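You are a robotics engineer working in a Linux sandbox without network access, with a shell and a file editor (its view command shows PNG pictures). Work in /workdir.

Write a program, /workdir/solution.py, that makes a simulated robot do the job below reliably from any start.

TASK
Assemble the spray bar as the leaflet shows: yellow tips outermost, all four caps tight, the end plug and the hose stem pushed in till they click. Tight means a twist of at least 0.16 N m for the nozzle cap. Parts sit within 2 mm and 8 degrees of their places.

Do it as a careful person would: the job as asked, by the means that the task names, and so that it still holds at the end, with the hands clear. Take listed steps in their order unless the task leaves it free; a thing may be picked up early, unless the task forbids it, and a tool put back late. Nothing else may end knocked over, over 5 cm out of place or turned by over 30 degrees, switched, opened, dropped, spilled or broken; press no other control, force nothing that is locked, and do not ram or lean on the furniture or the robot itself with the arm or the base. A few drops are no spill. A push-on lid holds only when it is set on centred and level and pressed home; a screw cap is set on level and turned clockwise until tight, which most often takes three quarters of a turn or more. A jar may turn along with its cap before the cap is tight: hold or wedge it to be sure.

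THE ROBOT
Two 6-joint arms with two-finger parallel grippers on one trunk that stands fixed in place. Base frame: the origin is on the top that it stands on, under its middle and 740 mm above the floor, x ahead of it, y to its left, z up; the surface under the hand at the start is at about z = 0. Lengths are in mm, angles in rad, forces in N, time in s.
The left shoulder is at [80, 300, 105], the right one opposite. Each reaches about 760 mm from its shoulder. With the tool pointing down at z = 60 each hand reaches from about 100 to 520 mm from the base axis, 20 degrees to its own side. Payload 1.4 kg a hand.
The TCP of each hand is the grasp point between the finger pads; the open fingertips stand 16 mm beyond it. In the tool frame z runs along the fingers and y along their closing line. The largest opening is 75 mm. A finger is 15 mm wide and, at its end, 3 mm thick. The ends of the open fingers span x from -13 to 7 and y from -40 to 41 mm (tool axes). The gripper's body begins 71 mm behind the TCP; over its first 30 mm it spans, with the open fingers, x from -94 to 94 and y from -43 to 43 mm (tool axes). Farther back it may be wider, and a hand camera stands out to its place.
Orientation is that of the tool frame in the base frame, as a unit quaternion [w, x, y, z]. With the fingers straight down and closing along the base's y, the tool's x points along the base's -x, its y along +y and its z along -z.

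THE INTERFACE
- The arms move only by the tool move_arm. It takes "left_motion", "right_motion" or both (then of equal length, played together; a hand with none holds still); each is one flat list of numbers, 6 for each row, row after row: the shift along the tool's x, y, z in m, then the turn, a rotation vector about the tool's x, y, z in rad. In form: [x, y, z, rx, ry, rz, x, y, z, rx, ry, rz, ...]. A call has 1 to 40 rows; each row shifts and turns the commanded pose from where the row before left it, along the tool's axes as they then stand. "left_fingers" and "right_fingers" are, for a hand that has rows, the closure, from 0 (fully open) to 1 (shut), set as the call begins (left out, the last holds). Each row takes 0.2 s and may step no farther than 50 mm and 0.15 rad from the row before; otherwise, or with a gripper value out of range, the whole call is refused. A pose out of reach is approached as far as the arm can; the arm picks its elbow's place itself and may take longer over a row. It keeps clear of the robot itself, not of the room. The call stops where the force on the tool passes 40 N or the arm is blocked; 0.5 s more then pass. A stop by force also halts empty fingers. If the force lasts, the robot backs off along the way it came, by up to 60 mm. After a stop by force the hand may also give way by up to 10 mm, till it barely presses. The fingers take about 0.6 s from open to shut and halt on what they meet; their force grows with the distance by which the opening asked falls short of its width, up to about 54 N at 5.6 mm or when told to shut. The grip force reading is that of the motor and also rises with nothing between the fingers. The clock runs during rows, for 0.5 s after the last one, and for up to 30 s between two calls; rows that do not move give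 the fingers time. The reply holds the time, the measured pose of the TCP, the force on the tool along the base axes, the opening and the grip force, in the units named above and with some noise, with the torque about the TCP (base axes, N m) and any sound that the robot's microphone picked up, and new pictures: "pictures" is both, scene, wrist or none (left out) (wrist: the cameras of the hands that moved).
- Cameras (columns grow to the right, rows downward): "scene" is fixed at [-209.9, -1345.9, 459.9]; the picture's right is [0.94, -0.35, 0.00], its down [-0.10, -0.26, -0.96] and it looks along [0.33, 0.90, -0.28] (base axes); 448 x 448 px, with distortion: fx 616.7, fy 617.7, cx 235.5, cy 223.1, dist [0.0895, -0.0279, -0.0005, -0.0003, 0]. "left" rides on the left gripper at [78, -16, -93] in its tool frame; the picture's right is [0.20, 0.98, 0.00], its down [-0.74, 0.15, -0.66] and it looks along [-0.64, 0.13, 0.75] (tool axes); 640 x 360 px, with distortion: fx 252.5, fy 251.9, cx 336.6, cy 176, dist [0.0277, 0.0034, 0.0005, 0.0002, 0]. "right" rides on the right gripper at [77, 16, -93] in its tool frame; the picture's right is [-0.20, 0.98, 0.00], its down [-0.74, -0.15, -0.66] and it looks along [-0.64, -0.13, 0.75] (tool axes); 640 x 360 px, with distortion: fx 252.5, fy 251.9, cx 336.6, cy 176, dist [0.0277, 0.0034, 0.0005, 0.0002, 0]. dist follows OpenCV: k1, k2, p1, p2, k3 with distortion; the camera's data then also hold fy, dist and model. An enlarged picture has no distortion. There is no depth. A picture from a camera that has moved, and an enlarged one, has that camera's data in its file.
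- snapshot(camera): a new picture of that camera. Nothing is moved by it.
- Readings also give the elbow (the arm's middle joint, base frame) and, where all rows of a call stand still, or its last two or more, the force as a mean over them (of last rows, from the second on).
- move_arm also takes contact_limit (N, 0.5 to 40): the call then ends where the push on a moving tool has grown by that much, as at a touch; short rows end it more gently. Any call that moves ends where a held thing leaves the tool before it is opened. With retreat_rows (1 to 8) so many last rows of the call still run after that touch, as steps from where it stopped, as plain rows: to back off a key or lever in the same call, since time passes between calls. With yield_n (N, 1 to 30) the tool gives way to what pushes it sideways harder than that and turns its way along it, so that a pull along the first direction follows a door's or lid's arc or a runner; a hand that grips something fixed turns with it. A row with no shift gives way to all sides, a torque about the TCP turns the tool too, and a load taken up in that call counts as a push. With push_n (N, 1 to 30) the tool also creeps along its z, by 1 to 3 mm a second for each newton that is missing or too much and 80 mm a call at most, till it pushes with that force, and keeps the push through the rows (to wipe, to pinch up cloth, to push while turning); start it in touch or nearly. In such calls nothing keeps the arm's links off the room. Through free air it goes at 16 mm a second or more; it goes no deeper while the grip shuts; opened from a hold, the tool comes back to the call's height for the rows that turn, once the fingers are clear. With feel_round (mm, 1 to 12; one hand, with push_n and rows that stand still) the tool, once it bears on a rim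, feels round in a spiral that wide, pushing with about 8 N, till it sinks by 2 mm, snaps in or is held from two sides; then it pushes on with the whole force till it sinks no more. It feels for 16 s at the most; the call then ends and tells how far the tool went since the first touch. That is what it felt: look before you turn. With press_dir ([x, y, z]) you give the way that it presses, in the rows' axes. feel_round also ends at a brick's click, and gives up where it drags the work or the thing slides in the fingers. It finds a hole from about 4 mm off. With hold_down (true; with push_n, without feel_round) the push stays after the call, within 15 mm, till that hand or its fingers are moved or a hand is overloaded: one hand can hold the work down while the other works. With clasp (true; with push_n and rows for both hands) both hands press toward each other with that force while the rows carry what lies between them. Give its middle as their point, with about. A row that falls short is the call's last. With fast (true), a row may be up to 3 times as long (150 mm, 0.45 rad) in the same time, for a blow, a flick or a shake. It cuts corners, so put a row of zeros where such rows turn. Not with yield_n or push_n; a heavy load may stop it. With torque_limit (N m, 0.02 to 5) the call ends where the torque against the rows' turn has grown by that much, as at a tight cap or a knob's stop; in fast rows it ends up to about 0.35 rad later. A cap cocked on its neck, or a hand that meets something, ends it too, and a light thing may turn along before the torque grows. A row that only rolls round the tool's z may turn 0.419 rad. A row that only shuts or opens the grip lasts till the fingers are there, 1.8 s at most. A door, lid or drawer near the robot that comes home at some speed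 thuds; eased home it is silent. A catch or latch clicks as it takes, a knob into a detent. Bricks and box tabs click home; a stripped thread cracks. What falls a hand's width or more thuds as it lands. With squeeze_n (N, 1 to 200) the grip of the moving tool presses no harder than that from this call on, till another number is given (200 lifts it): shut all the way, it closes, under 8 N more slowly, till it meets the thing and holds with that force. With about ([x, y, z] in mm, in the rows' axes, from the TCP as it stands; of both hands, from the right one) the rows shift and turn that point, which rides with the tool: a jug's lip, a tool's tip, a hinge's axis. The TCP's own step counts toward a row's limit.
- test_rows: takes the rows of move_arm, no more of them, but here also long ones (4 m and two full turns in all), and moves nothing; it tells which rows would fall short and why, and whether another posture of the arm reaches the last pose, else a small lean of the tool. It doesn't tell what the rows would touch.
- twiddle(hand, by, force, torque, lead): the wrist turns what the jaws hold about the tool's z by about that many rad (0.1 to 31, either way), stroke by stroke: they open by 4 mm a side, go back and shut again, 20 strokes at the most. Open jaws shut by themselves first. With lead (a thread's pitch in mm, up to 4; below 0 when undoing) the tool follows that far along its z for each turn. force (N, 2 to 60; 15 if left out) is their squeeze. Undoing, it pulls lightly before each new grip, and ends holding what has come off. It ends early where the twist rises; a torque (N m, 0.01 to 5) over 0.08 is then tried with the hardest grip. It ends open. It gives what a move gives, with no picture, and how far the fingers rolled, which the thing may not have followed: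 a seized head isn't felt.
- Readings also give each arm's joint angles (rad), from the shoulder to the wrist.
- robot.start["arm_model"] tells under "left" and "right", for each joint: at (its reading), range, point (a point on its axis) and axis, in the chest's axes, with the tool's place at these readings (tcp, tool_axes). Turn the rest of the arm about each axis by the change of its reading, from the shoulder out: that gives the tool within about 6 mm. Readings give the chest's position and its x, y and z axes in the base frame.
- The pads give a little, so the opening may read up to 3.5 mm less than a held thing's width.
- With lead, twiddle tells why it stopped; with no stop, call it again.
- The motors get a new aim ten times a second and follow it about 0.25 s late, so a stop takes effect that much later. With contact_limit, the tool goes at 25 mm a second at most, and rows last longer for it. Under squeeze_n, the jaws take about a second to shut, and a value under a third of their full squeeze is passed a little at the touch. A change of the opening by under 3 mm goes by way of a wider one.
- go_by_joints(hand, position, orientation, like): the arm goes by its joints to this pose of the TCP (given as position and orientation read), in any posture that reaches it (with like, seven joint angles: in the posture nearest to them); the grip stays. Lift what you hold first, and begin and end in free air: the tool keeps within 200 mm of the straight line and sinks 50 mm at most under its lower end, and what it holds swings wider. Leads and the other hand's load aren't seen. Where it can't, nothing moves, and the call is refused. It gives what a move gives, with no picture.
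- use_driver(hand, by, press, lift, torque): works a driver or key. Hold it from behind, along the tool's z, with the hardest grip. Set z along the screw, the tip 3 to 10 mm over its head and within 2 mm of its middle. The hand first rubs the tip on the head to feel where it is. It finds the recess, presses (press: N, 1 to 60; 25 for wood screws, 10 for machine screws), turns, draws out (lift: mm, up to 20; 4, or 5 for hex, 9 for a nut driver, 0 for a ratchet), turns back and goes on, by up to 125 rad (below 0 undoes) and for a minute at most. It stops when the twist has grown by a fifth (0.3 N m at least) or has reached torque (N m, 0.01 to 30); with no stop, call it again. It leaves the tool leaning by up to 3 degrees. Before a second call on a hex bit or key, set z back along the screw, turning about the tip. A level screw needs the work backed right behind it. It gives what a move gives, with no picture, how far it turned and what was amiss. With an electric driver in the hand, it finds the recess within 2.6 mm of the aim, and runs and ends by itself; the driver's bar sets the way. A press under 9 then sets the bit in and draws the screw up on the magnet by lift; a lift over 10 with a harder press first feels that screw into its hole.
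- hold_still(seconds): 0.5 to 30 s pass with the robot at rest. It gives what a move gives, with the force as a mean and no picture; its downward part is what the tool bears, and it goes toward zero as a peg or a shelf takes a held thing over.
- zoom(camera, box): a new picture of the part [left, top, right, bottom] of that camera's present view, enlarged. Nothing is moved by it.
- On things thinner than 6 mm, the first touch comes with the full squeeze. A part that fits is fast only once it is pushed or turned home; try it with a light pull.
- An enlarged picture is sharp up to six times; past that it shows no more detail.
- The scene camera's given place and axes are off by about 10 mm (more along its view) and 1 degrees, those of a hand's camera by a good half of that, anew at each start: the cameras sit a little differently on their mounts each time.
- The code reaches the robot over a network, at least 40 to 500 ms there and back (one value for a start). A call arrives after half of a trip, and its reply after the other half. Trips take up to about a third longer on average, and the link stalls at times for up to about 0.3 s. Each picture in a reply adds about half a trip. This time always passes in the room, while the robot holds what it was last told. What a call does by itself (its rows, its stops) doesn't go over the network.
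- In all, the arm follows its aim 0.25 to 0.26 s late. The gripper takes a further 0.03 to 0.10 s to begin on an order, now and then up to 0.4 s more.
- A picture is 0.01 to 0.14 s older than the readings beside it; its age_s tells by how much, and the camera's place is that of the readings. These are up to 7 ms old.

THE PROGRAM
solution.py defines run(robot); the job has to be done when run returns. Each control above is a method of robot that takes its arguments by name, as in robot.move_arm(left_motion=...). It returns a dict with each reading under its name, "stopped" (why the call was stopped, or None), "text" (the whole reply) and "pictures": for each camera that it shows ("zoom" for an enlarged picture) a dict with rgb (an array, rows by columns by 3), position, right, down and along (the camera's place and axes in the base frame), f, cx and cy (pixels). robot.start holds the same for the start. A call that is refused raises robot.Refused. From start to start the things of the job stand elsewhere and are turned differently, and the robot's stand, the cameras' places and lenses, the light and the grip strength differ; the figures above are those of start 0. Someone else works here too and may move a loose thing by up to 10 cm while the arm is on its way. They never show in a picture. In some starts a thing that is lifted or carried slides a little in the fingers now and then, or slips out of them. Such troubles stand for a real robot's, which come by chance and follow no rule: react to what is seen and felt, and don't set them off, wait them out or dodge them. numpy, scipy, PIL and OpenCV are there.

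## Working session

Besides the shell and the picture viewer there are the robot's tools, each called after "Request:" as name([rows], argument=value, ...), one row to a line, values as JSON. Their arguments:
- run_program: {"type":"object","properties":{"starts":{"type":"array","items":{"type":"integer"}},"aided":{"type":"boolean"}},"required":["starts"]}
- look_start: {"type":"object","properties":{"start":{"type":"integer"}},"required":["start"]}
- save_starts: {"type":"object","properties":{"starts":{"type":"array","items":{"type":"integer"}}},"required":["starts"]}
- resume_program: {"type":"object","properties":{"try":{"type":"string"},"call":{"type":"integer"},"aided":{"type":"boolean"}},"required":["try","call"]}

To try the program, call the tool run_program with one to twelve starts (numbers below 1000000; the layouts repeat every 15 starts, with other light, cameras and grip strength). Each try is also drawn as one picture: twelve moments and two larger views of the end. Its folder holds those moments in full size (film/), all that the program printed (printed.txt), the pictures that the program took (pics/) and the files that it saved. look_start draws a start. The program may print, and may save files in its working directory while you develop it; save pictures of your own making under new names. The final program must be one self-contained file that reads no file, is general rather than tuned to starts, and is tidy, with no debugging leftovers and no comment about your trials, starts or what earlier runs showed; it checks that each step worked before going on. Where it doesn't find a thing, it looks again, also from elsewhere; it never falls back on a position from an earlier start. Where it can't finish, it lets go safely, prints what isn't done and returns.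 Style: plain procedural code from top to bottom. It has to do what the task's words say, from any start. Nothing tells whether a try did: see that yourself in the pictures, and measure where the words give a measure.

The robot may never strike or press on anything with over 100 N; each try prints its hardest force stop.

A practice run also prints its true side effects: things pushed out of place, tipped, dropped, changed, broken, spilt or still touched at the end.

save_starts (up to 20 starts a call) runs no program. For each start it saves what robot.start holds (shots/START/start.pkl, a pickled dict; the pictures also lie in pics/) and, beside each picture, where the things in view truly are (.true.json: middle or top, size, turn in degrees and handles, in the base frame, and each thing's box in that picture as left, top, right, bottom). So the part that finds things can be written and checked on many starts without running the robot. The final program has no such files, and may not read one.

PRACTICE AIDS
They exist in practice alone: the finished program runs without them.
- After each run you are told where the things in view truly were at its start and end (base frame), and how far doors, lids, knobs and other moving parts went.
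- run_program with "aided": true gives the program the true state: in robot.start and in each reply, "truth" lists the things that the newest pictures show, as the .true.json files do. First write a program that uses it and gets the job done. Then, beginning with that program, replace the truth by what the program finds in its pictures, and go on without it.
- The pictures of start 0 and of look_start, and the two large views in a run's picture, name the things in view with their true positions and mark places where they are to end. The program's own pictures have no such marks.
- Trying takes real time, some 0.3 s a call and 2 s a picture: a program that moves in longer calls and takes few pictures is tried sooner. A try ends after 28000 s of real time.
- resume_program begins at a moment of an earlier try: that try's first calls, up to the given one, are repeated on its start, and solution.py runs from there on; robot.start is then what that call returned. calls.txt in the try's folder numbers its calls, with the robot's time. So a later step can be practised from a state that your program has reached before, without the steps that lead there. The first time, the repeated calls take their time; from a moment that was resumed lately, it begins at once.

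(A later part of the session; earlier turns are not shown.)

```bash
cd /workdir; cat src/55_room.py src/60_survey.py src/62_find.py src/65_identify.py
```

```text
# ---------------------------------------------------------------- keeping clear
# A solid is a box whose edges along z are rounded: middle, axes, half sizes, radius.

def block(origin, axes, x, y, z, radius=1.):
    low, high = np.array([x, y, z], float).T
    return origin + axes @ (low + high) / 2, axes, (high - low) / 2 - [radius, radius, 0], radius


def post(origin, axes, radius, low, high):
    return block(origin, axes, (-radius, radius), (-radius, radius), (low, high), radius)


def fixed_solids(job):
    """The table, the robot's pole and feet, the bar with its racks, and the leaflet."""
    zero, square = np.zeros(3), np.eye(3)
    solids = [block(zero, square, (-900, 900), (-1500, 1500), (-200, 0)), post(zero, square, 48, 0, 900)]
    for hand in SIDE:
        foot = (arm_foot(hand) + job['errors'][hand][SHIFT]) * [1, 1, 0]
        solids += [block(foot, square, (-37, 37), (-101, 101), (-50, 4)), post(foot, square, 46, 0, 140)]
    bar = job['bar']
    solids += [block(*bar, (-31, 31), (-124, 124), (-50, 7)), block(*bar, (-12.5, 12.5), (-150, 150), (27.5, 52.5))]
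    solids.append(post(bar[0] + 40 * UP, bar[1] @ rot_x(HALF), 11.2, -165.5, 165.5))
    solids += [post(bar[0] + bar[1] @ place, square, 12, -24, 0) for place in SOCKET_PLACES]
    for side, height in ((1, 28), (-1, 16)):
        solids += [block(*bar, (-22, 22), (78 * side - 6, 78 * side + 6), (0, 59)),
                   block(*bar, (-136, -104), (125 * side - 92, 125 * side + 92), (-50, height)),
                   block(*bar, (-132, -108), (125 * side - 114, 125 * side + 114), (-50, 5))]
    return solids + [block(*job['leaflet'], (-4, 150), (-216, 216), (-20, 335))]


def part_solids(part):
    solids = []
    for piece in SHAPE[part['kind']]:
        low, high = piece.min(0), piece.max(0)
        radius = np.linalg.norm(piece[:, :2], axis=1).max()
        solids.append(block(part['position'], part['axes'], *zip(low, high)) if len(piece) == 8
                      else post(part['position'], part['axes'], radius, low[2], high[2]))
    return solids


def room(job, without=None):
    """All solids but those of one part, as arrays."""
    solids = fixed_solids(job) + [s for part in job['parts'] if part is not without for s in part_solids(part)]
    return [np.array(column) for column in zip(*solids)]


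def distances(solids, points):
    middle, axes, half, radius = solids
    over = np.abs((points[None] - middle[:, None]) @ axes) - half[:, None]
    flat = np.hypot(np.maximum(over[..., 0], 0), np.maximum(over[..., 1], 0)) - radius[:, None]
    return np.hypot(np.maximum(flat, 0), np.maximum(over[..., 2], 0)) + np.minimum(np.maximum(flat, over[..., 2]), 0)


def clearance(solids, balls):
    """The least gap between the solids and these balls (x, y, z, radius)."""
    middle = balls[:, :3].mean(0)
    span = (np.linalg.norm(balls[:, :3] - middle, axis=1) + balls[:, 3]).max()
    near = distances(solids, middle[None])[:, 0] < span + 40
    return min(40., (distances([column[near] for column in solids], balls[:, :3]) - balls[:, 3]).min(initial=40.))


def finger_balls():
    balls = []
    for z in (16, 12, 7, 1, -6, -13, -23, -34, -46, -58):
        front, thick = (np.interp(-z, [-cut[0] for cut in FINGER], [cut[k] for cut in FINGER]) for k in (1, 3))
        back = np.interp(-z, (-16, 12.9, 71), (-6.3, -30, -92))
        spare = max(0., -z) / 12
        for x in np.linspace(back, front, int((front - back) / (4 + 2 * spare)) + 2):
            balls += [(x, 0, z, spare), (x, np.interp(x, (back, front), (min(thick, 8), thick)), z, spare)]
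    return np.array(balls)


FINGER_BALLS = finger_balls()
BODY_BALLS = np.array([(x, y, -80, 24) for x in (-76, -40, -4) for y in (-42, 0, 42)]
                      + [(-44, 0, -120, 38), (-44, 0, -166, 40), (20, 0, -112, 18), (52, 0, -112, 18)], float)


def hand_balls(hand, opening, held=None):
    """The hand, and what it holds, as balls in the tool's frame."""
    finger = FINGER_BALLS + [0, opening / 2, 0, 0]
    balls = [finger, finger * [1, -1, 1, 1], BODY_BALLS, [(86, -16 * SIDE[hand], -102, 27)]]
    if held:
        steps = np.arange(4, LENGTH[held['kind']], 7)[:, None]
        position, axes = held['in hand']
        balls.append(np.c_[position + steps * axes[:, 2], np.full(len(steps), 21. if held['kind'] == 'cap' else 11.)])
    return np.vstack(balls)


def arm_clearance(job, solids, hand, q, balls):
    """The least gap round an arm at the joint angles q."""
    errors = job['errors'][hand]
    position, axes = true_hand(hand, errors, q)
    _, elbow, wrist, neck, _, _ = arm_chain(hand, q + errors[:6])
    across = rot_z(q[0]) @ rot_y(q[1] + q[2] + q[3])[:, 0]
    links = np.array([neck - 70 * across, neck, wrist, (2 * wrist + elbow) / 3, (wrist + 2 * elbow) / 3])
    return clearance(solids, np.vstack([np.c_[balls[:, :3] @ axes.T + position, balls[:, 3]],
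                                        np.c_[links + errors[SHIFT], np.full(len(links), 42.)]]))


# Shoulder, elbow and wrist angles that carry the hand high over the table.
DETOURS = ((0.2, 1.35, 1.45), (-0.3, 1.7, 1.45), (-0.9, 2.3, 1.45), (0.4, 1.0, 1.2))


def way_clearance(job, solids, hand, stops, balls):
    path = [q for a, b in zip(stops, stops[1:]) for q in np.linspace(a, b, int(np.abs(b - a).max() / 0.04) + 2)[1:]]
    return min(arm_clearance(job, solids, hand, q, balls) for q in path)


def way_to(job, hand, goal, opening):
    """Joint angles that lead to the goal clear of everything, directly or else over the top."""
    held, start = job['held'][hand], joints_now(job, hand)
    solids, balls = room(job, held), hand_balls(hand, opening, held)
    wanted = min(22., min(arm_clearance(job, solids, hand, q, balls) for q in (start, goal)) - 2)
    ways = [[start, goal]]
    for detour in DETOURS:
        first, last = (np.r_[q[0], detour, HALF, q[5]] for q in (start, goal))
        ways += [[start, (first + last) / 2, goal], [start, last, goal], [start, first, goal], [start, first, last, goal]]
    best = (-np.inf, None)
    for stops in ways:
        best = max(best, (way_clearance(job, solids, hand, stops, balls), stops), key=lambda pair: pair[0])
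        if best[0] >= wanted:
            break
    stops = best[1]
    return [start] + [q for a, b in zip(stops, stops[1:]) for q in sweep(hand, a, b)[1:]]


# ---------------------------------------------------------------- survey
# Joint angles of the right arm; the left arm takes their mirror images, half a round later.

RAISED = np.array([0, 0.2, 1.35, 1.45, HALF, 0])
PARKED = np.array([-0.7, -0.3, 1.7, 1.45, HALF, 0])
ROUND = np.array([(-1.57, -0.23, 1.69, 1.42, 1.43, 1.23), (-1.41, -0.27, 1.56, 1.38, 1.3, 1.79),
                  (-1.5, -0.1, 1.6, 1.48, 0.97, 1.7), (-0.94, -0.22, 1.58, 1.21, 1.21, 1.6),
                  (-0.95, -0.1, 1.6, 1.48, 0.97, 1.7), (-0.7, -0.31, 1.64, 1.46, 1.15, 1.),
                  (-0.4, -0.1, 1.6, 1.48, 0.97, 1.7), (0.1, -0.1, 1.6, 1.48, 0.97, 1.7),
                  (0.55, -0.1, 1.6, 1.48, 0.97, 1.7), (0.95, -0.35, 1.9, 1.48, 1.12, 1.5),
                  (0.9, -0.35, 1.95, 1.45, 1.57, 0.5), (0.6, 0.1, 1.6, 1.35, 1.57, 0.),
                  (0.5, 0.35, 1.35, 1.25, 1.77, -0.8), (0.9, 0.1, 1.6, 1.3, 2.17, -1.7),
                  (0.4, 0.1, 1.6, 1.3, 2.17, -1.7), (-0.2, -0.3, 1.9, 1.45, 2.12, -1.6),
                  (-0.7, -0.3, 1.9, 1.45, 2.12, -1.6), (-0.3, 0., 1.6, 1.4, 1.57, 0.)])


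def sided(hand, q):
    return q if hand == 'right' else mirrored(q)


def swing_both(job, goals, pictures='none'):
    count = max(len(sweep(hand, joints_now(job, hand), q)) for hand, q in goals.items()) - 1
    return play(job, {hand: sweep(hand, joints_now(job, hand), q, count) for hand, q in goals.items()}, 3, pictures)


def look_round(job):
    views = []
    swing_both(job, {hand: RAISED for hand in SIDE})
    for right, left in zip(ROUND, np.roll(ROUND, len(ROUND) // 2, 0)):
        reply = swing_both(job, {'right': right, 'left': mirrored(left)}, 'wrist')
        views += [view_of(job, hand, reply['pictures'][hand]) for hand in SIDE]
    swing_both(job, {hand: sided(hand, PARKED) for hand in SIDE})
    return views


def calibrate(job, views):
    spots = [spot for view in views for spot in spots_of(view)]
    job['errors'] = rough_errors(views, spots)
    settle_views(job['errors'], views)
    job['marks'] = [mark_of(group) for group in gather(spots) if len(group) > 1]
    adjust(job, 3)
    for hand in SIDE:
        measure_mount(job, hand, views)
        own = [view for view in views if view['hand'] == hand]
        job['lens'][hand] = dict(own[0], white=np.median([view['white'] for view in own], 0), cache={})
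    adjust(job, 6)
    settle_views(job['errors'], views)
    for view in views:
        mask_fingers(job, view, 75.)


def new_job(robot):
    return dict(robot=robot, reply=robot.start, lens={}, marks=[], parts=[], held={hand: None for hand in SIDE},
                errors={hand: np.zeros(len(ERROR_SD)) for hand in SIDE},
                prior={hand: (np.zeros(len(ERROR_SD)), ERROR_SD.copy()) for hand in SIDE})


def table_picture(views, grid):
    """The brightness at a grid of points: the median over the views that look down on them past the fingers."""
    layers = []
    for view in views:
        pixels, rays = project(view, grid), grid - view['place']
        x, y = pixels.astype(np.float32).transpose(2, 0, 1)
        grey = cv2.remap(-tint(view, 'black'), x, y, cv2.INTER_LINEAR)
        free = cv2.remap(view['free'], x, y, cv2.INTER_NEAREST) > 0
        steep = -rays[..., 2] > 0.6 * np.linalg.norm(rays, axis=2)
        layers.append(np.where(free & steep & (rays @ view['axes'][:, 2] > 30), grey, np.float32(9)))
    layers = np.sort(layers, axis=0)
    count = (layers < 9).sum(0)
    return np.where(count > 0, np.take_along_axis(layers, count[None] // 2, 0)[0], 0.6).astype(np.float32)


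def table_grid(middle, half, step, z):
    x, y = np.meshgrid(*(np.arange(m - h, m + h, step) for m, h in zip(middle, half)), indexing='ij')
    return np.dstack([x, y, np.full(x.shape, float(z))])


def find_bar(job):
    """The bar's frame, from four brass landmarks in a row, or None."""
    brass = [mark['position'] for mark in job['marks'] if mark['colour'] == 'brass' and abs(mark['position'][2] - 64) < 12]
    for a in brass:
        for b in brass:
            if b[1] > a[1] and abs(norm(b - a) - 234) < 8:
                row = [min(brass, key=lambda p: norm(p - a - (b - a) * k / 3)) for k in range(4)]
                if np.abs(np.linalg.norm(np.diff(row, axis=0), axis=1) - 78).max() < 6:
                    along = 3 * (row[3] - row[0]) + row[2] - row[1]
                    return np.mean(row, 0) * [1, 1, 0], rot_z(np.arctan2(-along[0], along[1]))
    return None


def find_leaflet(job, views):
    """The frame of the leaning leaflet: the middle of its white lower edge, z up its face."""
    grid = table_grid(job['bar'][0] + [190, 0, 0], (160, 460), 2., 0)
    picture, best = table_picture(views, grid), (-np.inf,)
    centre = np.array(picture.shape[::-1]) / 2
    for angle in np.arange(-20., 20.1, 0.5):
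        warp = cv2.getRotationMatrix2D(centre.tolist(), angle, 1)
        level = cv2.warpAffine(picture, warp, picture.shape[::-1], borderMode=cv2.BORDER_REPLICATE)
        step = np.clip(level[5:] + level[4:-1] - level[1:-4] - level[:-5], -0.3, 0.3)
        score = cv2.blur(step, (210, 1), borderType=cv2.BORDER_CONSTANT)
        row, column = np.unravel_index(score.argmax(), score.shape)
        best = max(best, (score.max(), angle, tuple(cv2.invertAffineTransform(warp) @ [column, row + 2., 1.])))
    return grid[0, 0] + 2 * np.array([best[2][1], best[2][0], 0]), rot_z(-np.radians(best[1])) @ rot_y(0.6)


def within_station(job, point):
    local = (point - job['bar'][0]) @ job['bar'][1]
    return abs(local[1]) < 560 and -420 < local[0] < 320 and -8 < local[2] < 50


def hits(solids, start, end):
    """Whether the line between two points runs through a solid."""
    return distances(solids, np.linspace(start, end, int(norm(end - start) / 6) + 2)).min() < 0


def coloured_parts(job, views):
    """Colour, place and number of sightings of the coloured parts on the table."""
    solids = [np.array(column) for column in zip(*fixed_solids(job)[-1:], *(
        post(job['bar'][0] + job['bar'][1] @ place, np.eye(3), 18, -14, 26) for place in [*SOCKET_PLACES, *PORT_PLACES.values()]))]
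    spots = [spot for view in views for spot in spots_of(view)
             if spot['colour'] != 'brass' and not hits(solids, view['place'], spot_place(spot))]
    found = []
    for group in gather(spots, 16.) if spots else []:
        normal, pull = np.diag([0, 0, 0.02]), 0.02 * SPOT[group[0]['colour']][0] * UP
        for spot in group:
            ray = spot['view']['axes'] @ spot['ray']
            across = np.eye(3) - np.outer(ray, ray)
            normal, pull = normal + across, pull + across @ spot['view']['place']
        place = np.linalg.solve(normal, pull)
        if within_station(job, place) and all(norm(place - other) > 16 for colour, other, _ in found if colour == group[0]['colour']):
            found.append((group[0]['colour'], place, len(group)))
    return found


def dark_parts(job, views, middle, half):
    """The same for the caps, which show as dark patches away from the fixed things."""
    grid = table_grid(middle, half, 2., 16)
    picture = table_picture(views, grid)
    around = cv2.medianBlur(np.uint8(np.clip(cv2.dilate(picture, np.ones((9, 9))), 0.4, 0.7) * 255), 41) / 255
    dark = np.float32(np.clip((0.66 - picture / around) / 0.14, 0, 1))
    solids = [np.array(column) for column in zip(*fixed_solids(job)[1:])]
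    radius = np.hypot(*np.mgrid[-15:16, -15:16]) * 2
    core, rim = (cv2.filter2D(dark, -1, np.float32(ring / ring.sum())) for ring in (radius < 13, (radius > 22) & (radius < 29)))
    score, found = core - rim, []
    for row, column in np.argwhere((score > 0.3) & (core > 0.85) & (score == cv2.dilate(score, np.ones((13, 13))))):
        place = grid[row, column] - 5 * UP
        if within_station(job, place) and distances(solids, place + np.outer([1, 8], UP)).min() > 4:
            found.append(('black', place, 10 * score[row, column]))
    return sorted(found, key=lambda cap: -cap[2])


# ---------------------------------------------------------------- a part seen from close by

def pointing(axis, spin=0.):
    """Axes whose z lies along axis, with y level."""
    level = np.cross(UP, axis) if abs(unit(axis)[2]) < 0.999 else np.array([0., 1., 0.])
    return np.c_[np.cross(unit(level), unit(axis)), unit(level), unit(axis)] @ rot_z(spin)


def resting_poses(kind):
    """The ways that a part can rest on the table: its axes and the height of its origin."""
    attitudes = [] if kind in ('plug', 'stem') else [rot_z(a) @ rot_y(tilt) for tilt in (0, np.pi) for a in (
        np.arange(0, np.pi, np.pi / 8) if kind == 'cap' else [0])]
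    attitudes += [rot_z(a) @ rot_y(LYING_TILT[kind]) @ rot_z(HALF * (kind == 'cap')) for a in np.arange(0, 2 * np.pi, np.pi / 8)]
    return [(axes, -(np.vstack(SHAPE[kind]) @ axes[2]).min()) for axes in attitudes]


def silhouette(view, pieces):
    mask = np.zeros(view['rgb'].shape[:2], np.uint8)
    for piece in pieces:
        cv2.fillConvexPoly(mask, np.int32(np.round(hull_of(view, piece)[1])), 1)
    return mask > 0


def overlap(a, b):
    return (a & b).sum() / max((a | b).sum(), 1)


def patch_near(view, colour, place, reach):
    """The mask and middle of the patch of that colour which lies nearest to the line of sight to a place."""
    least, most = SPOT[colour][1:]
    blobs = [blob for blob in colour_blobs(view) if blob['colour'] == colour and 0.7 * least < blob_size(view, blob, place[2]) < most]
    blob = min(blobs, key=lambda b: norm(on_level(view, b['pixel'], place[2]) - place), default=None)
    if blob is None or norm(on_level(view, blob['pixel'], place[2]) - place) > reach:
        return None, None
    return cv2.fillPoly(np.zeros(view['rgb'].shape[:2], np.uint8), [np.int32(blob['contour'])], 1) > 0, blob['pixel']


def coloured_pose(view, colour, place, hiding):
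    """The pose of the coloured part near that place, standing or lying, or None."""
    mask, pixel = patch_near(view, colour, place, 30.)
    if mask is None:
        return None
    shape, guesses = layers_of(colour)[0][0], []
    for axes, height in resting_poses(KIND[colour]):
        middle = axes @ np.vstack(shape).mean(0)
        position = on_level(view, pixel, height + middle[2]) - middle
        drawn = np.argwhere(silhouette(view, placed(shape, position, axes)))
        if len(drawn):
            position = position + on_level(view, pixel, height + middle[2]) - on_level(view, drawn.mean(0)[::-1], height + middle[2])
            guesses.append((overlap(mask, silhouette(view, placed(shape, position, axes))), position, axes))
    fits = []
    for _, position, axes in sorted(guesses, key=lambda guess: -guess[0])[:4]:
        loose = (0.005, 0.005, 0.001) if abs(axes[2, 2]) > 0.9 else (0.3, 0.03, 0.03)
        fit = fit_shape(view, layers_of(colour), position, axes, 5., loose, 3., hiding)
        fit['score'] = fit['match'] + 2 * overlap(mask, silhouette(view, placed(shape, fit['position'], fit['axes'])))
        fits.append(fit)
    return max(fits, key=lambda fit: fit['score'], default=None)


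def cap_pose(view, place, hiding):
    """The pose of the cap near that place, or None."""
    fits = []
    for axes, height in resting_poses('cap')[:8]:
        fit = fit_shape(view, layers_of('black'), place * [1, 1, 0] + height * UP, axes, 5., (0.005, 0.005, 0.3), 6., hiding)
        fits.append(dict(fit, score=fit['match']))
    return max(fits, key=lambda fit: fit['score'])


def own_fingers(job, view):
    hand = view['hand']
    return placed(finger_shape(job['reply'][hand + '_width']), *true_hand(hand, job['errors'][hand], view['q']))


def ball_round(place, radius):
    return place + radius * np.vstack([np.eye(3), -np.eye(3)])


def examine(job, hand, part):
    """Find how the part lies; tell whether it was there."""
    place = middle_of(part)
    view = close_up(job, hand, ball_round(place, LENGTH[part['kind']] / 2 + 6), 14.)
    fingers = own_fingers(job, view)
    fit = cap_pose(view, place, fingers) if part['kind'] == 'cap' else coloured_pose(view, part['colour'], place, fingers)
    show(view, 'examine', fit and [(layers_of(part['colour']), fit)])  # DEV
    if fit is None or fit['match'] < 0.5:
        return False
    part.update(position=fit['position'], axes=fit['axes'], known=True)
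    return True


def refit(job, hand, part):
    """Measure again a part whose pose is nearly known; tell whether it was there."""
    view = close_up(job, hand, np.vstack(placed(SHAPE[part['kind']], part['position'], part['axes'])))
    fit = fit_shape(view, layers_of(part['colour']), part['position'], part['axes'], 3., (0.004, 0.004, 0.02), 3.5, own_fingers(job, view))
    show(view, 'refit', [(layers_of(part['colour']), fit)])  # DEV
    if fit['match'] > 0.5:
        part.update(position=fit['position'], axes=fit['axes'])
    return fit['match'] > 0.5
```

```bash
cd /workdir; cat src/70_plan.py src/75_handle.py dev/e2.py dev/logger.py dev/build.sh dev/lib.py
```

```text
# ---------------------------------------------------------------- planning a grip
# A grip is the pose of the tool in the part's frame: a spin about the part's axis and a lean about the closing line.

# Where along the part the fingers hold it, its width there, and how far toward its leading end they may reach.
HOLD = {'filter': (26.5, 17.5, 23.3), 'tip': (15., 12., 10.3), 'cap': (13., 30., 6.), 'plug': (24., 23., 16.), 'stem': (24., 23., 16.)}
FINGER_END = np.array([(5.4, 0, 16), (-6.3, 0, 16)])
SPINS = np.arange(24) * np.pi / 12


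def is_upright(part):
    return part['axes'][2, 2] > 0.95


def tool_on(part, spin, lean):
    """The pose of the tool that holds the part where it now is."""
    along, _, limit = HOLD[part['kind']]
    axes = tool_axes(spin, lean)
    position = along * UP - axes @ [0., 0., 11.]
    position += UP * max(0., limit - (FINGER_END @ axes.T + position)[:, 2].min())
    position, axes = part['position'] + part['axes'] @ position, part['axes'] @ axes
    ground = np.vstack(placed(SHAPE[part['kind']], part['position'], part['axes']))[:, 2].min()
    corners = np.vstack([FINGER_END + [0, side * (HOLD[part['kind']][1] / 2 + 6), 0] for side in (-1, 1)])
    return position + UP * max(0., ground + 1.8 - (corners @ axes.T + position)[:, 2].min()), axes


def relative(frame, pose):
    """A pose in the axes of a frame."""
    return (pose[0] - frame[0]) @ frame[1], frame[1].T @ pose[1]


def holding_at(in_hand, position, axes):
    """The pose of the tool that puts a held part at this pose."""
    tool = axes @ in_hand[1].T
    return position - tool @ in_hand[0], tool


def column_cost(job, solids, hand, poses, balls, least):
    """What speaks against taking the tool through these poses; infinite if it is out of reach or too tight."""
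    path = []
    for position, axes in poses:
        path.append(joints_for(job, hand, position, axes, 0.035))
        if path[-1] is None:
            return np.inf
    room_left = min(np.minimum(q - JOINT_LOW, JOINT_HIGH - q).min() for q in path)
    above_table = [column[1:] for column in solids]
    gap = min(arm_clearance(job, above_table, hand, q, balls) for q in path)
    lowest = (balls[:, :3] @ poses[0][1][2] + poses[0][0][2] - 1.25 * balls[:, 3]).min()
    if gap < least or lowest < 0:
        return np.inf
    return 4 * np.exp(-gap / 3) + np.exp(-gap / 12) + np.exp(-room_left / 0.06) + np.exp(-path[0][2] / 0.4) * 2


def sight_cost(solids, hand, pose, point):
    camera = pose[0] + pose[1] @ CAMERA_PLACE[hand]
    line = point + np.outer(np.arange(14, 110, 6), unit(camera - point))
    return 2 * np.clip(1 - distances(solids, line).min() / 7, 0, 1.5)


def opening_for(kind):
    return HOLD[kind][1] + (12. if kind != 'tip' else 13.)


def best_pick(job, solids, hand, part, lean, least):
    """The cost and spin of the best grip with that lean."""
    balls, best = hand_balls(hand, opening_for(part['kind'])), (np.inf, 0.)
    for spin in SPINS:
        position, axes = tool_on(part, spin, lean)
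        wings = abs(wrap(spin, np.pi)) if part['kind'] == 'cap' and part['known'] else 0.
        if axes[2, 2] > -0.6 or abs(axes[2, 1]) > 0.52 or wings > 0.55:
            continue
        cost = 3 * abs(axes[2, 1]) + wings
        if cost < best[0]:
            cost += column_cost(job, solids, hand, [(position + rise * UP, axes) for rise in (0, 12, 25, 45)], balls, least)
        if cost < best[0]:
            best = min(best, (cost + sight_cost(solids, hand, (position + 15 * UP, axes), middle_of(part) + 4 * UP), spin))
    return best


def setting_poses(goal, in_hand, spin):
    """The tool's poses from the seat of the part back to where it waits before going in."""
    axes = goal['axes'] @ rot_z(spin)
    return [holding_at(in_hand, goal['position'] + back * axes[:, 2], axes) for back in (0, goal['entry'] + 5, goal['entry'] + 18)]


def best_setting(job, solids, hand, kind, goal, in_hand, least):
    """The cost and spin of the best way to set a held part at its goal."""
    balls, best = hand_balls(hand, HOLD[kind][1] + 8), (np.inf, 0.)
    for spin in SPINS:
        poses = setting_poses(goal, in_hand, spin)
        level = abs(poses[0][1][2, 1])
        if poses[0][1][2, 2] > -0.25 or level > 0.52 or 2 * level > best[0]:
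            continue
        cost = 2 * level + column_cost(job, solids, hand, [(poses[0][0] + 2 * goal['axes'][:, 2], poses[0][1])] + poses[1:], balls, least)
        if cost < best[0]:
            best = min(best, (cost + sight_cost(solids, hand, poses[1], goal['position'] + (goal['entry'] + 4) * goal['axes'][:, 2]), spin))
    return best


def leans_for(part):
    """The leans worth trying, each with its cost, the cheapest first."""
    if is_upright(part):
        return [(3 * abs(lean - 0.15), lean) for lean in (0.15, 0.3, 0., 0.45, -0.2, 0.6)]
    tilt = angle_between(part['axes'][:, 2], UP)
    leans = [(abs(lean - 0.15), wrap(lean + side * tilt)) for side in (-1, 1) for lean in (0.15, 0.35, 0.55, 0.7, 0.8, -0.1, -0.3, -0.45, -0.58)]
    return sorted((2 * cost, lean) for cost, lean in leans)


def plan_move(job, part, goals, least=2.):
    """The cheapest way for one hand to take the part to one of the goals, or None."""
    solids, best = room(job, part), dict(cost=np.inf)
    for lean_cost, lean in leans_for(part):
        for hand in SIDE:
            if lean_cost >= best['cost']:
                continue
            cost, spin = best_pick(job, solids, hand, part, lean, least)
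            in_hand = relative(tool_on(part, spin, lean), (part['position'], part['axes'] @ rot_z(spin)))
            for goal in goals:
                total = lean_cost + cost + norm(goal['position'] - part['position']) / 200
                if total < best['cost']:
                    total += best_setting(job, solids, hand, part['kind'], goal, in_hand, least)[0]
                if total < best['cost']:
                    best = dict(cost=total, hand=hand, spin=spin, lean=lean, goal=goal)
    return best if best['cost'] < np.inf else None


# ---------------------------------------------------------------- handling parts

def fingers_to(hand, opening):
    return {hand + '_fingers': float(np.clip(1 - opening / 75, 0, 1))}


def set_fingers(job, hand, opening, **options):
    call(job, 'move_arm', **{hand + '_motion': [0.] * 18}, **fingers_to(hand, opening), **options)


def line_to(job, hand, position, axes, step):
    """Joint angles along the straight line from the hand's pose to this one."""
    start, start_axes = hand_pose(job, hand)
    swing = turn_vector(axes @ start_axes.T)
    shares = np.linspace(0, 1, int(max(norm(position - start) / step, norm(swing) / 0.1)) + 2)[1:]
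    path = [joints_for(job, hand, start + share * (position - start), turn(share * swing) @ start_axes, -0.15) for share in shares]
    return [joints_now(job, hand)] + [q for q in path if q is not None]


def shift_by(job, hand, shift, step=8., **options):
    position, axes = hand_pose(job, hand)
    return play(job, {hand: line_to(job, hand, position + shift, axes, step)}, **options)


def run_up(job, hand, position, axes, way):
    """Joint angles that end at the pose with every joint moving as it will along way: no slack is left to take up."""
    goal, behind = (joints_for(job, hand, position - back * way, axes, -0.1) for back in (0, 8))
    if goal is None or behind is None:
        return None
    travel = np.where(goal - behind < -0.001, -1, 1) * np.maximum(np.abs(goal - behind), 0.013)
    return [goal - share * travel for share in (1, 1, 0.6, 0.3, 0.1, 0)]


def approach(job, hand, position, axes, way):
    tail = run_up(job, hand, position, axes, way)
    if tail:
        play(job, {hand: sweep(hand, joints_now(job, hand), tail[0]) + tail[1:]}, 3)
    return tail is not None


def travel(job, hand, position, axes, way, opening=None):
    """Go to a pose from anywhere, with the other arm out of the way."""
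    other = 'left' if hand == 'right' else 'right'
    park(job, other)
    tail = run_up(job, hand, position, axes, way)
    if tail:
        width = max(job['reply'][hand + '_width'], opening or 0)
        play(job, {hand: way_to(job, hand, tail[0], width) + tail[1:]}, 3, **(fingers_to(hand, opening) if opening else {}))
    return tail is not None


def park(job, hand):
    if np.abs(joints_now(job, hand) - sided(hand, PARKED)).max() > 0.1:
        play(job, {hand: way_to(job, hand, sided(hand, PARKED), job['reply'][hand + '_width'])})


def is_holding(job, hand, kind):
    return HOLD[kind][1] - 7 < job['reply'][hand + '_width'] < HOLD[kind][1] + 14


def take(job, part, plan):
    """From above the part: line up, go down, grip and lift. Tells whether the part is in the hand."""
    hand, kind = plan['hand'], part['kind']
    wanted = lambda: tool_on(part, plan['spin'], plan['lean'])
    top = np.vstack(placed(SHAPE[kind], part['position'], part['axes']))[:, 2].max()
    rise = top + 4 - (FINGER_END @ wanted()[1].T + wanted()[0])[:, 2].min()
    for _ in range(4):
        approach(job, hand, wanted()[0] + rise * UP, wanted()[1], -UP)
        if not refit(job, hand, part):
            return False
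        miss = wanted()[0] - hand_pose(job, hand)[0]
        note('  pick miss', miss + rise * UP)  # DEV
        if norm(miss[:2]) < 1.:
            break
    shift_by(job, hand, miss * UP, 3., rest=3, contact_limit=20)
    if not refit(job, hand, part):
        shift_by(job, hand, rise * UP)
        return False
    note('  at grip', wanted()[0] - hand_pose(job, hand)[0], job['reply']['stopped'], job['reply'][hand + '_force'])  # DEV
    position, axes = relative(hand_pose(job, hand), (part['position'], part['axes'] @ rot_z(plan['spin'] * (kind in ('filter', 'tip')))))
    part['in hand'] = position - [0, position[1] + HOLD[kind][0] * axes[1, 2], 0], axes
    set_fingers(job, hand, 0, squeeze_n=30)
    note('  gripped', job['reply'][hand + '_width'], job['reply'][hand + '_finger_force'])  # DEV
    job['held'][hand] = part
    shift_by(job, hand, 45 * UP, 6.)
    return is_holding(job, hand, kind)


def measure_held(job, view, part):
    """Measure how the part sits between the fingers; tell how well the picture bears that out."""
    hand = view['hand']
    errors = job['errors'][hand]
    own = dict(view, place=CAMERA_PLACE[hand] + errors[MOUNT], axes=turn(errors[MOUNT_TURN]) @ camera_axes(hand))
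    fit = fit_shape(own, layers_of(part['colour']), *part['in hand'], (1., 1., 1.5), (0.01, 0.02, 0.1), 3.,
                    finger_shape(job['reply'][hand + '_width']))
    show(own, 'held', [(layers_of(part['colour']), fit)], finger_shape(job['reply'][hand + '_width']))  # DEV
    note('  held', fit['position'] - part['in hand'][0], np.degrees(turn_vector(part['in hand'][1].T @ fit['axes'])), round(fit['match'], 2), round(fit['seen']))  # DEV
    if fit['match'] > 0.5:
        part['in hand'] = fit['position'], fit['axes']
    return fit['match']


def held_pose(job, view, part):
    position, axes = true_hand(view['hand'], job['errors'][view['hand']], view['q'])
    return position + axes @ part['in hand'][0], axes @ part['in hand'][1]


def survey_goal(job, hand, part, goal):
    """One picture of the held part and its goal; returns the part's pose, or None if either isn't made out."""
    position, axes = hand_pose(job, hand)
    own = placed(SHAPE[part['kind']], position + axes @ part['in hand'][0], axes @ part['in hand'][1])
    target = [piece for layer in goal['layers'] for piece in placed(layer[0][:1], goal['position'], goal['axes'])]
    view = close_up(job, hand, np.vstack(own + target), 5.)
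    if measure_held(job, view, part) < 0.5:
        return None
    pose = held_pose(job, view, part)
    hiding = placed(SHAPE[part['kind']], *pose) + own_fingers(job, view)
    fit = fit_shape(view, goal['layers'], goal['position'], goal['axes'], 3., 0.001, 4., hiding)
    show(view, 'goal', [(goal['layers'], fit)], hiding)  # DEV
    note('  goal', fit['position'], round(fit['match'], 2), round(fit['seen']), np.sqrt(np.linalg.eigvalsh(np.linalg.inv(fit['info'] + 1e-6 * np.eye(3)))))  # DEV
    if fit['match'] < 0.5:
        return None
    goal['position'] = fit['position']
    return pose


def line_up(job, hand, part, goal, gap):
    """Bring the held part onto the goal's axis, gap before it enters. Returns how far it is from its seat, or None."""
    out = goal['axes'][:, 2]
    for tries_left in range(5, -1, -1):
        pose = survey_goal(job, hand, part, goal)
        if pose is None:
            return None
        offset = pose[0] - goal['position']
        aside, askew = offset - out * (offset @ out), np.cross(pose[1][:, 2], out)
        note('  aside', aside, 'gap', round(offset @ out - goal['entry'], 1), 'askew', round(np.degrees(norm(askew)), 1))  # DEV
        if not tries_left or (norm(aside) < 0.4 and norm(askew) < 0.025 and offset @ out < goal['entry'] + gap + 3):
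            return offset @ out
        position, axes = hand_pose(job, hand)
        swing = turn(askew)
        approach(job, hand, goal['position'] + out * (goal['entry'] + gap) + swing @ (position - pose[0]), swing @ axes, -out)


def goal_for(job, kind, place):
    """The seat of a part: its pose there, how deep it goes in, and the outlines that mark the spot in its own frame."""
    origin, axes = job['bar']
    if kind in ('plug', 'stem'):
        out = axes @ [0, np.sign(PORT_PLACES[place][1]), 0]
        return dict(place=place, position=origin + axes @ PORT_PLACES[place] - 13 * out, axes=pointing(out), entry=13.,
                    layers=[(placed(PORT, 13 * UP, np.eye(3)), place, 0, 14)])
    sunk, entry = {'filter': (23., 23.), 'tip': (-1., 6.), 'cap': (9.7, 31.7)}[kind]
    layers = [(placed(SOCKET, sunk * UP, np.eye(3)), 'brass', sunk - 17, sunk + 1)]
    if kind != 'filter':
        layers.append((placed([FILTER_RING], (sunk - 23) * UP, np.eye(3)), 'green', sunk - 1, sunk + (8 if kind == 'tip' else 5)))
    return dict(place=place, position=origin + axes @ SOCKET_PLACES[place] - sunk * UP, axes=np.eye(3), entry=entry, layers=layers)
def add_parts(job,V):
    C=coloured_parts(job,V)+dark_parts(job,V,job['bar'][0]+[-60,0,0],(360,580))[:4]
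    for colour,place,n in C:
        kind=KIND[colour]; axes=np.eye(3) if kind not in ('plug','stem') else pointing([0,1 if kind=='plug' else -1,0])
        pos=place*[1,1,0] if kind not in ('plug','stem') else place*[1,1,0]+10*UP-axes[:,2]*LENGTH[kind]/2
        job['parts'].append(dict(kind=kind,colour=colour,position=pos,axes=axes,known=False,place=None)); note(colour,place,n)
def tr(job,name):
    return [(t['centre'],t['tilt'],t['yaw']) for t in job['reply'].get('truth',[]) if t['name']==name and t['centre'][2]>25]
def main(job):
    V=look_round(job); calibrate(job,V); job['bar']=find_bar(job); job['leaflet']=find_leaflet(job,V); add_parts(job,V)
    for kind,colours in (('filter',('green',)),('tip',('red','yellow'))):
        free=[0,1,2,3] if kind=='filter' else [p['place'] for p in job['parts'] if p['place'] is not None]
        for part in sorted([p for p in job['parts'] if p['colour'] in colours],key=lambda p:-abs(p['position'][1]-job['bar'][0][1]))[:3]:
            t=time.time(); plan=plan_move(job,part,[goal_for(job,kind,k) for k in free]); 
            if not plan: note('no plan',part['position']); continue
            note(kind,part['position'],{k:v for k,v in plan.items() if k!='goal'},plan['goal']['place'],round(time.time()-t,1)); h=plan['hand']; goal=plan['goal']
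            p,R=tool_on(part,plan['spin'],plan['lean']); travel(job,h,p+40*UP,R,-UP,opening_for(kind))
            old=part['position']
            if not examine(job,h,part): note('not there'); continue
            note(' examined',part['position']-old,part['axes'][2,2])
            if not is_upright(part): continue
            if not take(job,part,plan): note('take failed'); set_fingers(job,h,40); job['held'][h]=None; continue
            c,spin=best_setting(job,room(job,part),h,kind,goal,part['in hand'],0.)
            travel(job,h,*setting_poses(goal,part['in hand'],spin)[2],-UP)
            d=line_up(job,h,part,goal,5.)
            if d is None: note('line up failed'); return
            p0=hand_pose(job,h)[0]
            for dd in (d-goal['entry']+3,goal['entry']-3,3):
                r=shift_by(job,h,-dd*UP,2.5,rest=3,contact_limit=15); note('  push',round(dd,1),hand_pose(job,h)[0]-p0,r['stopped'],r[h+'_force'],r[h+'_mean force'] if h+'_mean force' in r else '',[l for l in r['text'].split('\n') if 'sound' in l or 'hear' in l])
            pose=survey_goal(job,h,part,goal)
            if pose: note('  seated',pose[0]-goal['position'])
            set_fingers(job,h,HOLD[kind][1]+10); job['held'][h]=None
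            part.update(position=goal['position'],axes=np.eye(3),place=goal['place']); free.remove(goal['place'])
            shift_by(job,h,25*UP,5.,rest=3,pictures='wrist'); ok=refit(job,h,part); g=dict(goal)
            note('  after',ok,part['position']-goal['position'],tr(job,'tip filter' if kind=='filter' else 'spray tip'))
    for h in SIDE: park(job,h)

import pickle, traceback, time
np.set_printoptions(precision=2, suppress=True, linewidth=170)
class Log:
    def __init__(s,robot): s.r=robot; s.log=[('start',{},robot.start)]; s.start=robot.start; s.Refused=robot.Refused
    def __getattr__(s,n):
        f=getattr(s.r,n)
        def g(**k):
            r=f(**k); s.log.append((n,k,r)); return r
        return g
def slim(job):
    out={k:v for k,v in job.items() if k not in ('robot','reply','views')}
    return out
def run(robot):
    robot=Log(robot); job=new_job(robot); JOB[0]=job
    try: main(job)
    except Exception: print(traceback.format_exc()[-1500:])
    finally:
        pickle.dump(robot.log,open('log.pkl','wb')); pickle.dump(slim(job),open('job.pkl','wb'))
NOTES=[]; SHOWN=[0]; JOB=[None]
def note(*a): NOTES.append('%d '%(len(JOB[0]['robot'].log)-1)+' '.join(str(x) for x in a)); open('notes.txt','a').write(NOTES[-1]+'\n')
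def show(view,name,fits,hiding=()):
    im=np.ascontiguousarray(np.clip(view['rgb']**0.8*255,0,255).astype(np.uint8)); t=''
    for layers,fit in fits or []:
        t+=' %.2f'%fit['match']
        for sh,col,lo,hi in layers:
            p,_=outline(view,sh,fit['position'],fit['axes'],hiding); p=p[(p[:,2]>=lo)&(p[:,2]<=hi)]
            for u in project(view,p@fit['axes'].T+fit['position']): cv2.circle(im,tuple(np.round(u*8).astype(int).tolist()),12,(255,0,255),-1,cv2.LINE_AA,3)
    n=len(JOB[0]['robot'].log)-1
    cv2.putText(im,'%d %s%s'%(n,name,t),(5,25),0,0.9,(255,0,255),2); SHOWN[0]+=1
    cv2.imwrite('dbg_%03d_%03d_%s.jpg'%(SHOWN[0],n,name),im[...,::-1])
#!/bin/bash
# usage: build.sh [experiment.py]
cd /workdir; cat src/*.py > solution.py
if [ -n "$1" ]; then cat dev/logger.py "$1" >> solution.py; fi
python -c "compile(open('/workdir/solution.py').read(),'s','exec')" && wc -l solution.py
import glob,pickle,sys,time
sys.path.insert(0,'/workdir/dev')
for f in sorted(glob.glob('/workdir/src/*.py')): exec(compile(open(f).read(),f,'exec'))
from mont import mont
np.set_printoptions(precision=2, suppress=True, linewidth=170)
def load(d): return pickle.load(open(glob.glob('/workdir/runs/'+d)[0]+'/log.pkl','rb'))
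def rawview(p,white=None):
    rgb=p['rgb']; white=white_of(rgb) if white is None else white
    return dict(rgb=rgb.astype(np.float32)*np.float32(0.6/white),white=white,place=np.array(p['position'],float),axes=Rotation.from_matrix(np.array([p['right'],p['down'],p['along']],float).T).as_matrix(),
        f=np.array([p['f'],p.get('fy',p['f'])],float),centre=np.array([p['cx'],p['cy']],float),dist=np.array(p.get('dist',np.zeros(5)),float),cache={})
def img(v): return np.ascontiguousarray(np.clip(v['rgb']*255,0,255).astype(np.uint8))
def draw(im,v,shape,p,R,col=(255,0,255),hiding=(),k=1):
    pts,_=outline(v,shape,p,R,hiding)
    for u in project(v,pts@R.T+p): cv2.circle(im,tuple(np.round(((u+.5)*k-.5)*8).astype(int)),8,col,-1,cv2.LINE_AA,3)
    return im
def frame(axis,spin=0.):
    z=unit(axis); x=np.cross([0,1.,0],z) if abs(z[2])>0.9 else np.cross(UP,z); x=unit(x)
    return np.c_[x,np.cross(z,x),z]@rot_z(spin)
def views(L):
    out=[]; wh={}
    for i,(n,k,r) in enumerate(L):
        for c,p in r.get('pictures',{}).items():
            h=k['camera'] if c=='zoom' else c
            if h=='scene': continue
            v=rawview(p,wh.get(h) if c=='zoom' else None); wh[h]=v['white']
            R=v['axes']@camera_axes(h).T; v['qcam']=inverse(h,v['place']-R@CAMERA_PLACE[h],R,-0.05)
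            if c!='zoom': v['qtool']=inverse(h,*read_pose(r,h),-0.05)
            v.update(hand=h,i=i,zoom=c=='zoom',truth=r.get('truth'),p=p); out.append(v)
    return out
def truths(L):
    T={}
    for n,k,r in L:
        for t in r.get('truth',[]): T[tuple(t['centre'])]=t
    return list(T.values())
def survey_views(s):
    L=load(f'00[78]_start{s}'); V=[v for v in views(L) if not v['zoom'] and v['qcam'] is not None and v['i']<=19]
    for v in V: v['q']=v['qcam']; v['slopes']=camera_slopes(v['hand'],v['q'])
    return L,V
def mosaic(V,z,xs,ys):
    G=np.stack(np.meshgrid(xs,ys,indexing='ij')+[np.full((len(xs),len(ys)),z)],-1) if False else np.dstack([*np.meshgrid(xs,ys,indexing='ij'),np.full((len(xs),len(ys)),float(z))])
    S=[]
    for h in SIDE:
        W=[v for v in V if v['hand']==h]; fm=cv2.dilate((np.percentile([v['rgb'].mean(2) for v in W],80,axis=0)<0.42).astype(np.uint8),np.ones((9,9)))
        for v in W:
            u=project(v,G).astype(np.float32); im=cv2.remap(v['rgb'],u[...,0],u[...,1],cv2.INTER_LINEAR)
            d=G-v['place']; ok=in_picture(v,u)&(cv2.remap(fm,u[...,0],u[...,1],cv2.INTER_NEAREST)==0)&((d@v['axes'][:,2])>30)&(-d[...,2]/np.linalg.norm(d,axis=2)>0.6)
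            im[~ok]=np.nan; S.append(im)
    import warnings; warnings.simplefilter('ignore')
    return np.nan_to_num(np.nanmedian(S,0))
def mapped(s):
    L,V=survey_views(s); S=[x for v in V for x in spots_of(v)]
    job=dict(errors=rough_errors(V,S),prior={h:(np.zeros(len(ERROR_SD)),ERROR_SD.copy()) for h in SIDE}); settle_views(job['errors'],V)
    job['marks']=[mark_of(g) for g in gather(S) if len(g)>1]
    adjust(job,3); job['m']=[measure_mount(job,h,V) for h in SIDE]; adjust(job,6); settle_views(job['errors'],V)
    return L,V,job
def loadjob(d):
    L=load(d); job=pickle.load(open(glob.glob('/workdir/runs/'+d)[0]+'/job.pkl','rb')); V=[]
    for i,(n,k,r) in enumerate(L):
        for c,p in r.get('pictures',{}).items():
            h=k['camera'] if c=='zoom' else c
            if h=='scene': continue
            v=view_of(job,h,p,job['lens'][h]['white'] if h in job['lens'] and i>17 else None); v.update(i=i,zoom=c=='zoom'); V.append(v)
    return L,V,job
def label(im,t): cv2.putText(im,str(t),(5,22),0,0.7,(255,0,255),2); return im
def joint_fit(W,make,p0,pos,axes,free_sd,view_sd=0.3,iters=5,reach=3):
    """make(params)->layers; shared position + per-view shift"""
    from scipy.optimize import least_squares
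    p=np.array(p0,float); n=len(p); pos=np.array(pos,float); off=np.zeros((len(W),3))
    def sd(h,P):
        e=np.roll(h,-1,0)-h; l=np.linalg.norm(e,axis=1,keepdims=True); k=l[:,0]>1e-6; nn=np.c_[e[:,1],-e[:,0]][k]/l[k]; return (P@nn.T-(h[k]*nn).sum(1)).max(1)
    for it in range(iters):
        Ed=[]
        for v,o in zip(W,off):
            sc=v['f'][0]/((pos-v['place'])@v['axes'][:,2]); e=[]
            for sh,col,lo,hi in make(p):
                pt,nr=outline(v,sh,pos+o,axes); k=(pt[:,2]>=lo)&(pt[:,2]<=hi); pt,nr=pt[k],nr[k]
                if len(pt)==0: e.append(np.zeros((0,2))); continue
                u=project(v,pt@axes.T+pos+o); of,fl=find_edges(tint(v,col),u,nr,max(reach*0.55**it,0.6)*sc); k=fl>0.25*np.percentile(fl,70)
                e.append((u+nr*of[:,None])[k])
            Ed.append((sc,e))
        def res(x):
            out=[(x[:n]-p0)/free_sd,x[n+3:]/view_sd]; Ly=make(x[:n])
            for j,(v,(sc,e)) in enumerate(zip(W,Ed)):
                P=x[n:n+3]+x[n+3+3*j:n+6+3*j]
                for (sh,*_),ee in zip(Ly,e):
                    if len(ee): out.append(np.min([sd(hull_of(v,pc@axes.T+P)[1],ee) for pc in sh],0)/sc/0.1)
            return np.concatenate(out)
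        o=least_squares(res,np.r_[p,pos,off.ravel()],loss='soft_l1',f_scale=1.0+2*(it<2),max_nfev=8,diff_step=None); p=o.x[:n]; pos=o.x[n:n+3]; off=o.x[n+3:].reshape(-1,3)
    ims=[]
    for v,o_ in zip(W,off):
        im=img(v)
        for sh,*_ in make(p): draw(im,v,sh,pos+o_,axes)
        ims.append(im)
    return p,pos,off,ims,np.median(abs(o.fun))*0.1
def drawbox(im,v,c,R,lo,hi,col=(255,0,255),k=1):
    P=box_piece(*zip(lo,hi))@R.T+c
    for i in range(8):
        for j in (1,2,4):
            if not i&j:
                X=np.linspace(P[i],P[i|j],12)
                if ((X-v['place'])@v['axes'][:,2]).min()>20: cv2.polylines(im,[np.round(((project(v,X)+.5)*k-.5)*8).astype(np.int32)],False,col,1,cv2.LINE_AA,3)
```

```bash
cd /workdir; cat dev/mont.py; python -c "
import sys,glob,cv2,numpy as np
sys.path.insert(0,'dev')
from mont import mont
fs=sorted(glob.glob('runs/010_start7/dbg_*.jpg'))
print(cv2.imread(fs[0]).shape)
"
cat > dev/m.py <<'E'
import sys,glob,cv2,numpy as np
d=glob.glob('/workdir/runs/'+sys.argv[1])[0]; fs=sorted(glob.glob(d+'/dbg_*.jpg'))
sel=[]
for a in sys.argv[3:]:
    if a[0].isdigit():
        lo,_,hi=a.partition('-'); sel+=[f for f in fs if int(lo)<=int(f.split('dbg_')[1][:3])<=int(hi or lo)]
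    else: sel+=[f for f in fs if a in f.split('dbg_')[1]]
n=int(sys.argv[2]); w=1600//n; h=w*9//16
ims=[cv2.resize(cv2.imread(f),(w,h),interpolation=cv2.INTER_AREA) for f in sel]
while len(ims)%n: ims.append(np.zeros((h,w,3),np.uint8))
cv2.imwrite('/tmp/m.png',np.vstack([np.hstack(ims[i:i+n]) for i in range(0,len(ims),n)])); print(len(sel))
E
python dev/m.py 010_start7 3 1 4 15-22 25 30-33
```

```text
import numpy as np, cv2
from PIL import Image
def mont(ims,cols,path='/tmp/a.png',scale=1.0):
    ims=[cv2.resize(i,None,fx=scale,fy=scale,interpolation=cv2.INTER_AREA if scale<1 else cv2.INTER_CUBIC) if scale!=1 else i for i in ims]
    H=max(i.shape[0] for i in ims); W=max(i.shape[1] for i in ims); rows=-(-len(ims)//cols)
    M=np.zeros((rows*H,cols*W,3),np.uint8)
    for k,i in enumerate(ims): M[k//cols*H:k//cols*H+i.shape[0],k%cols*W:k%cols*W+i.shape[1]]=i if i.ndim==3 else i[...,None]
    Image.fromarray(M).save(path)
(358, 640, 3)
15
```

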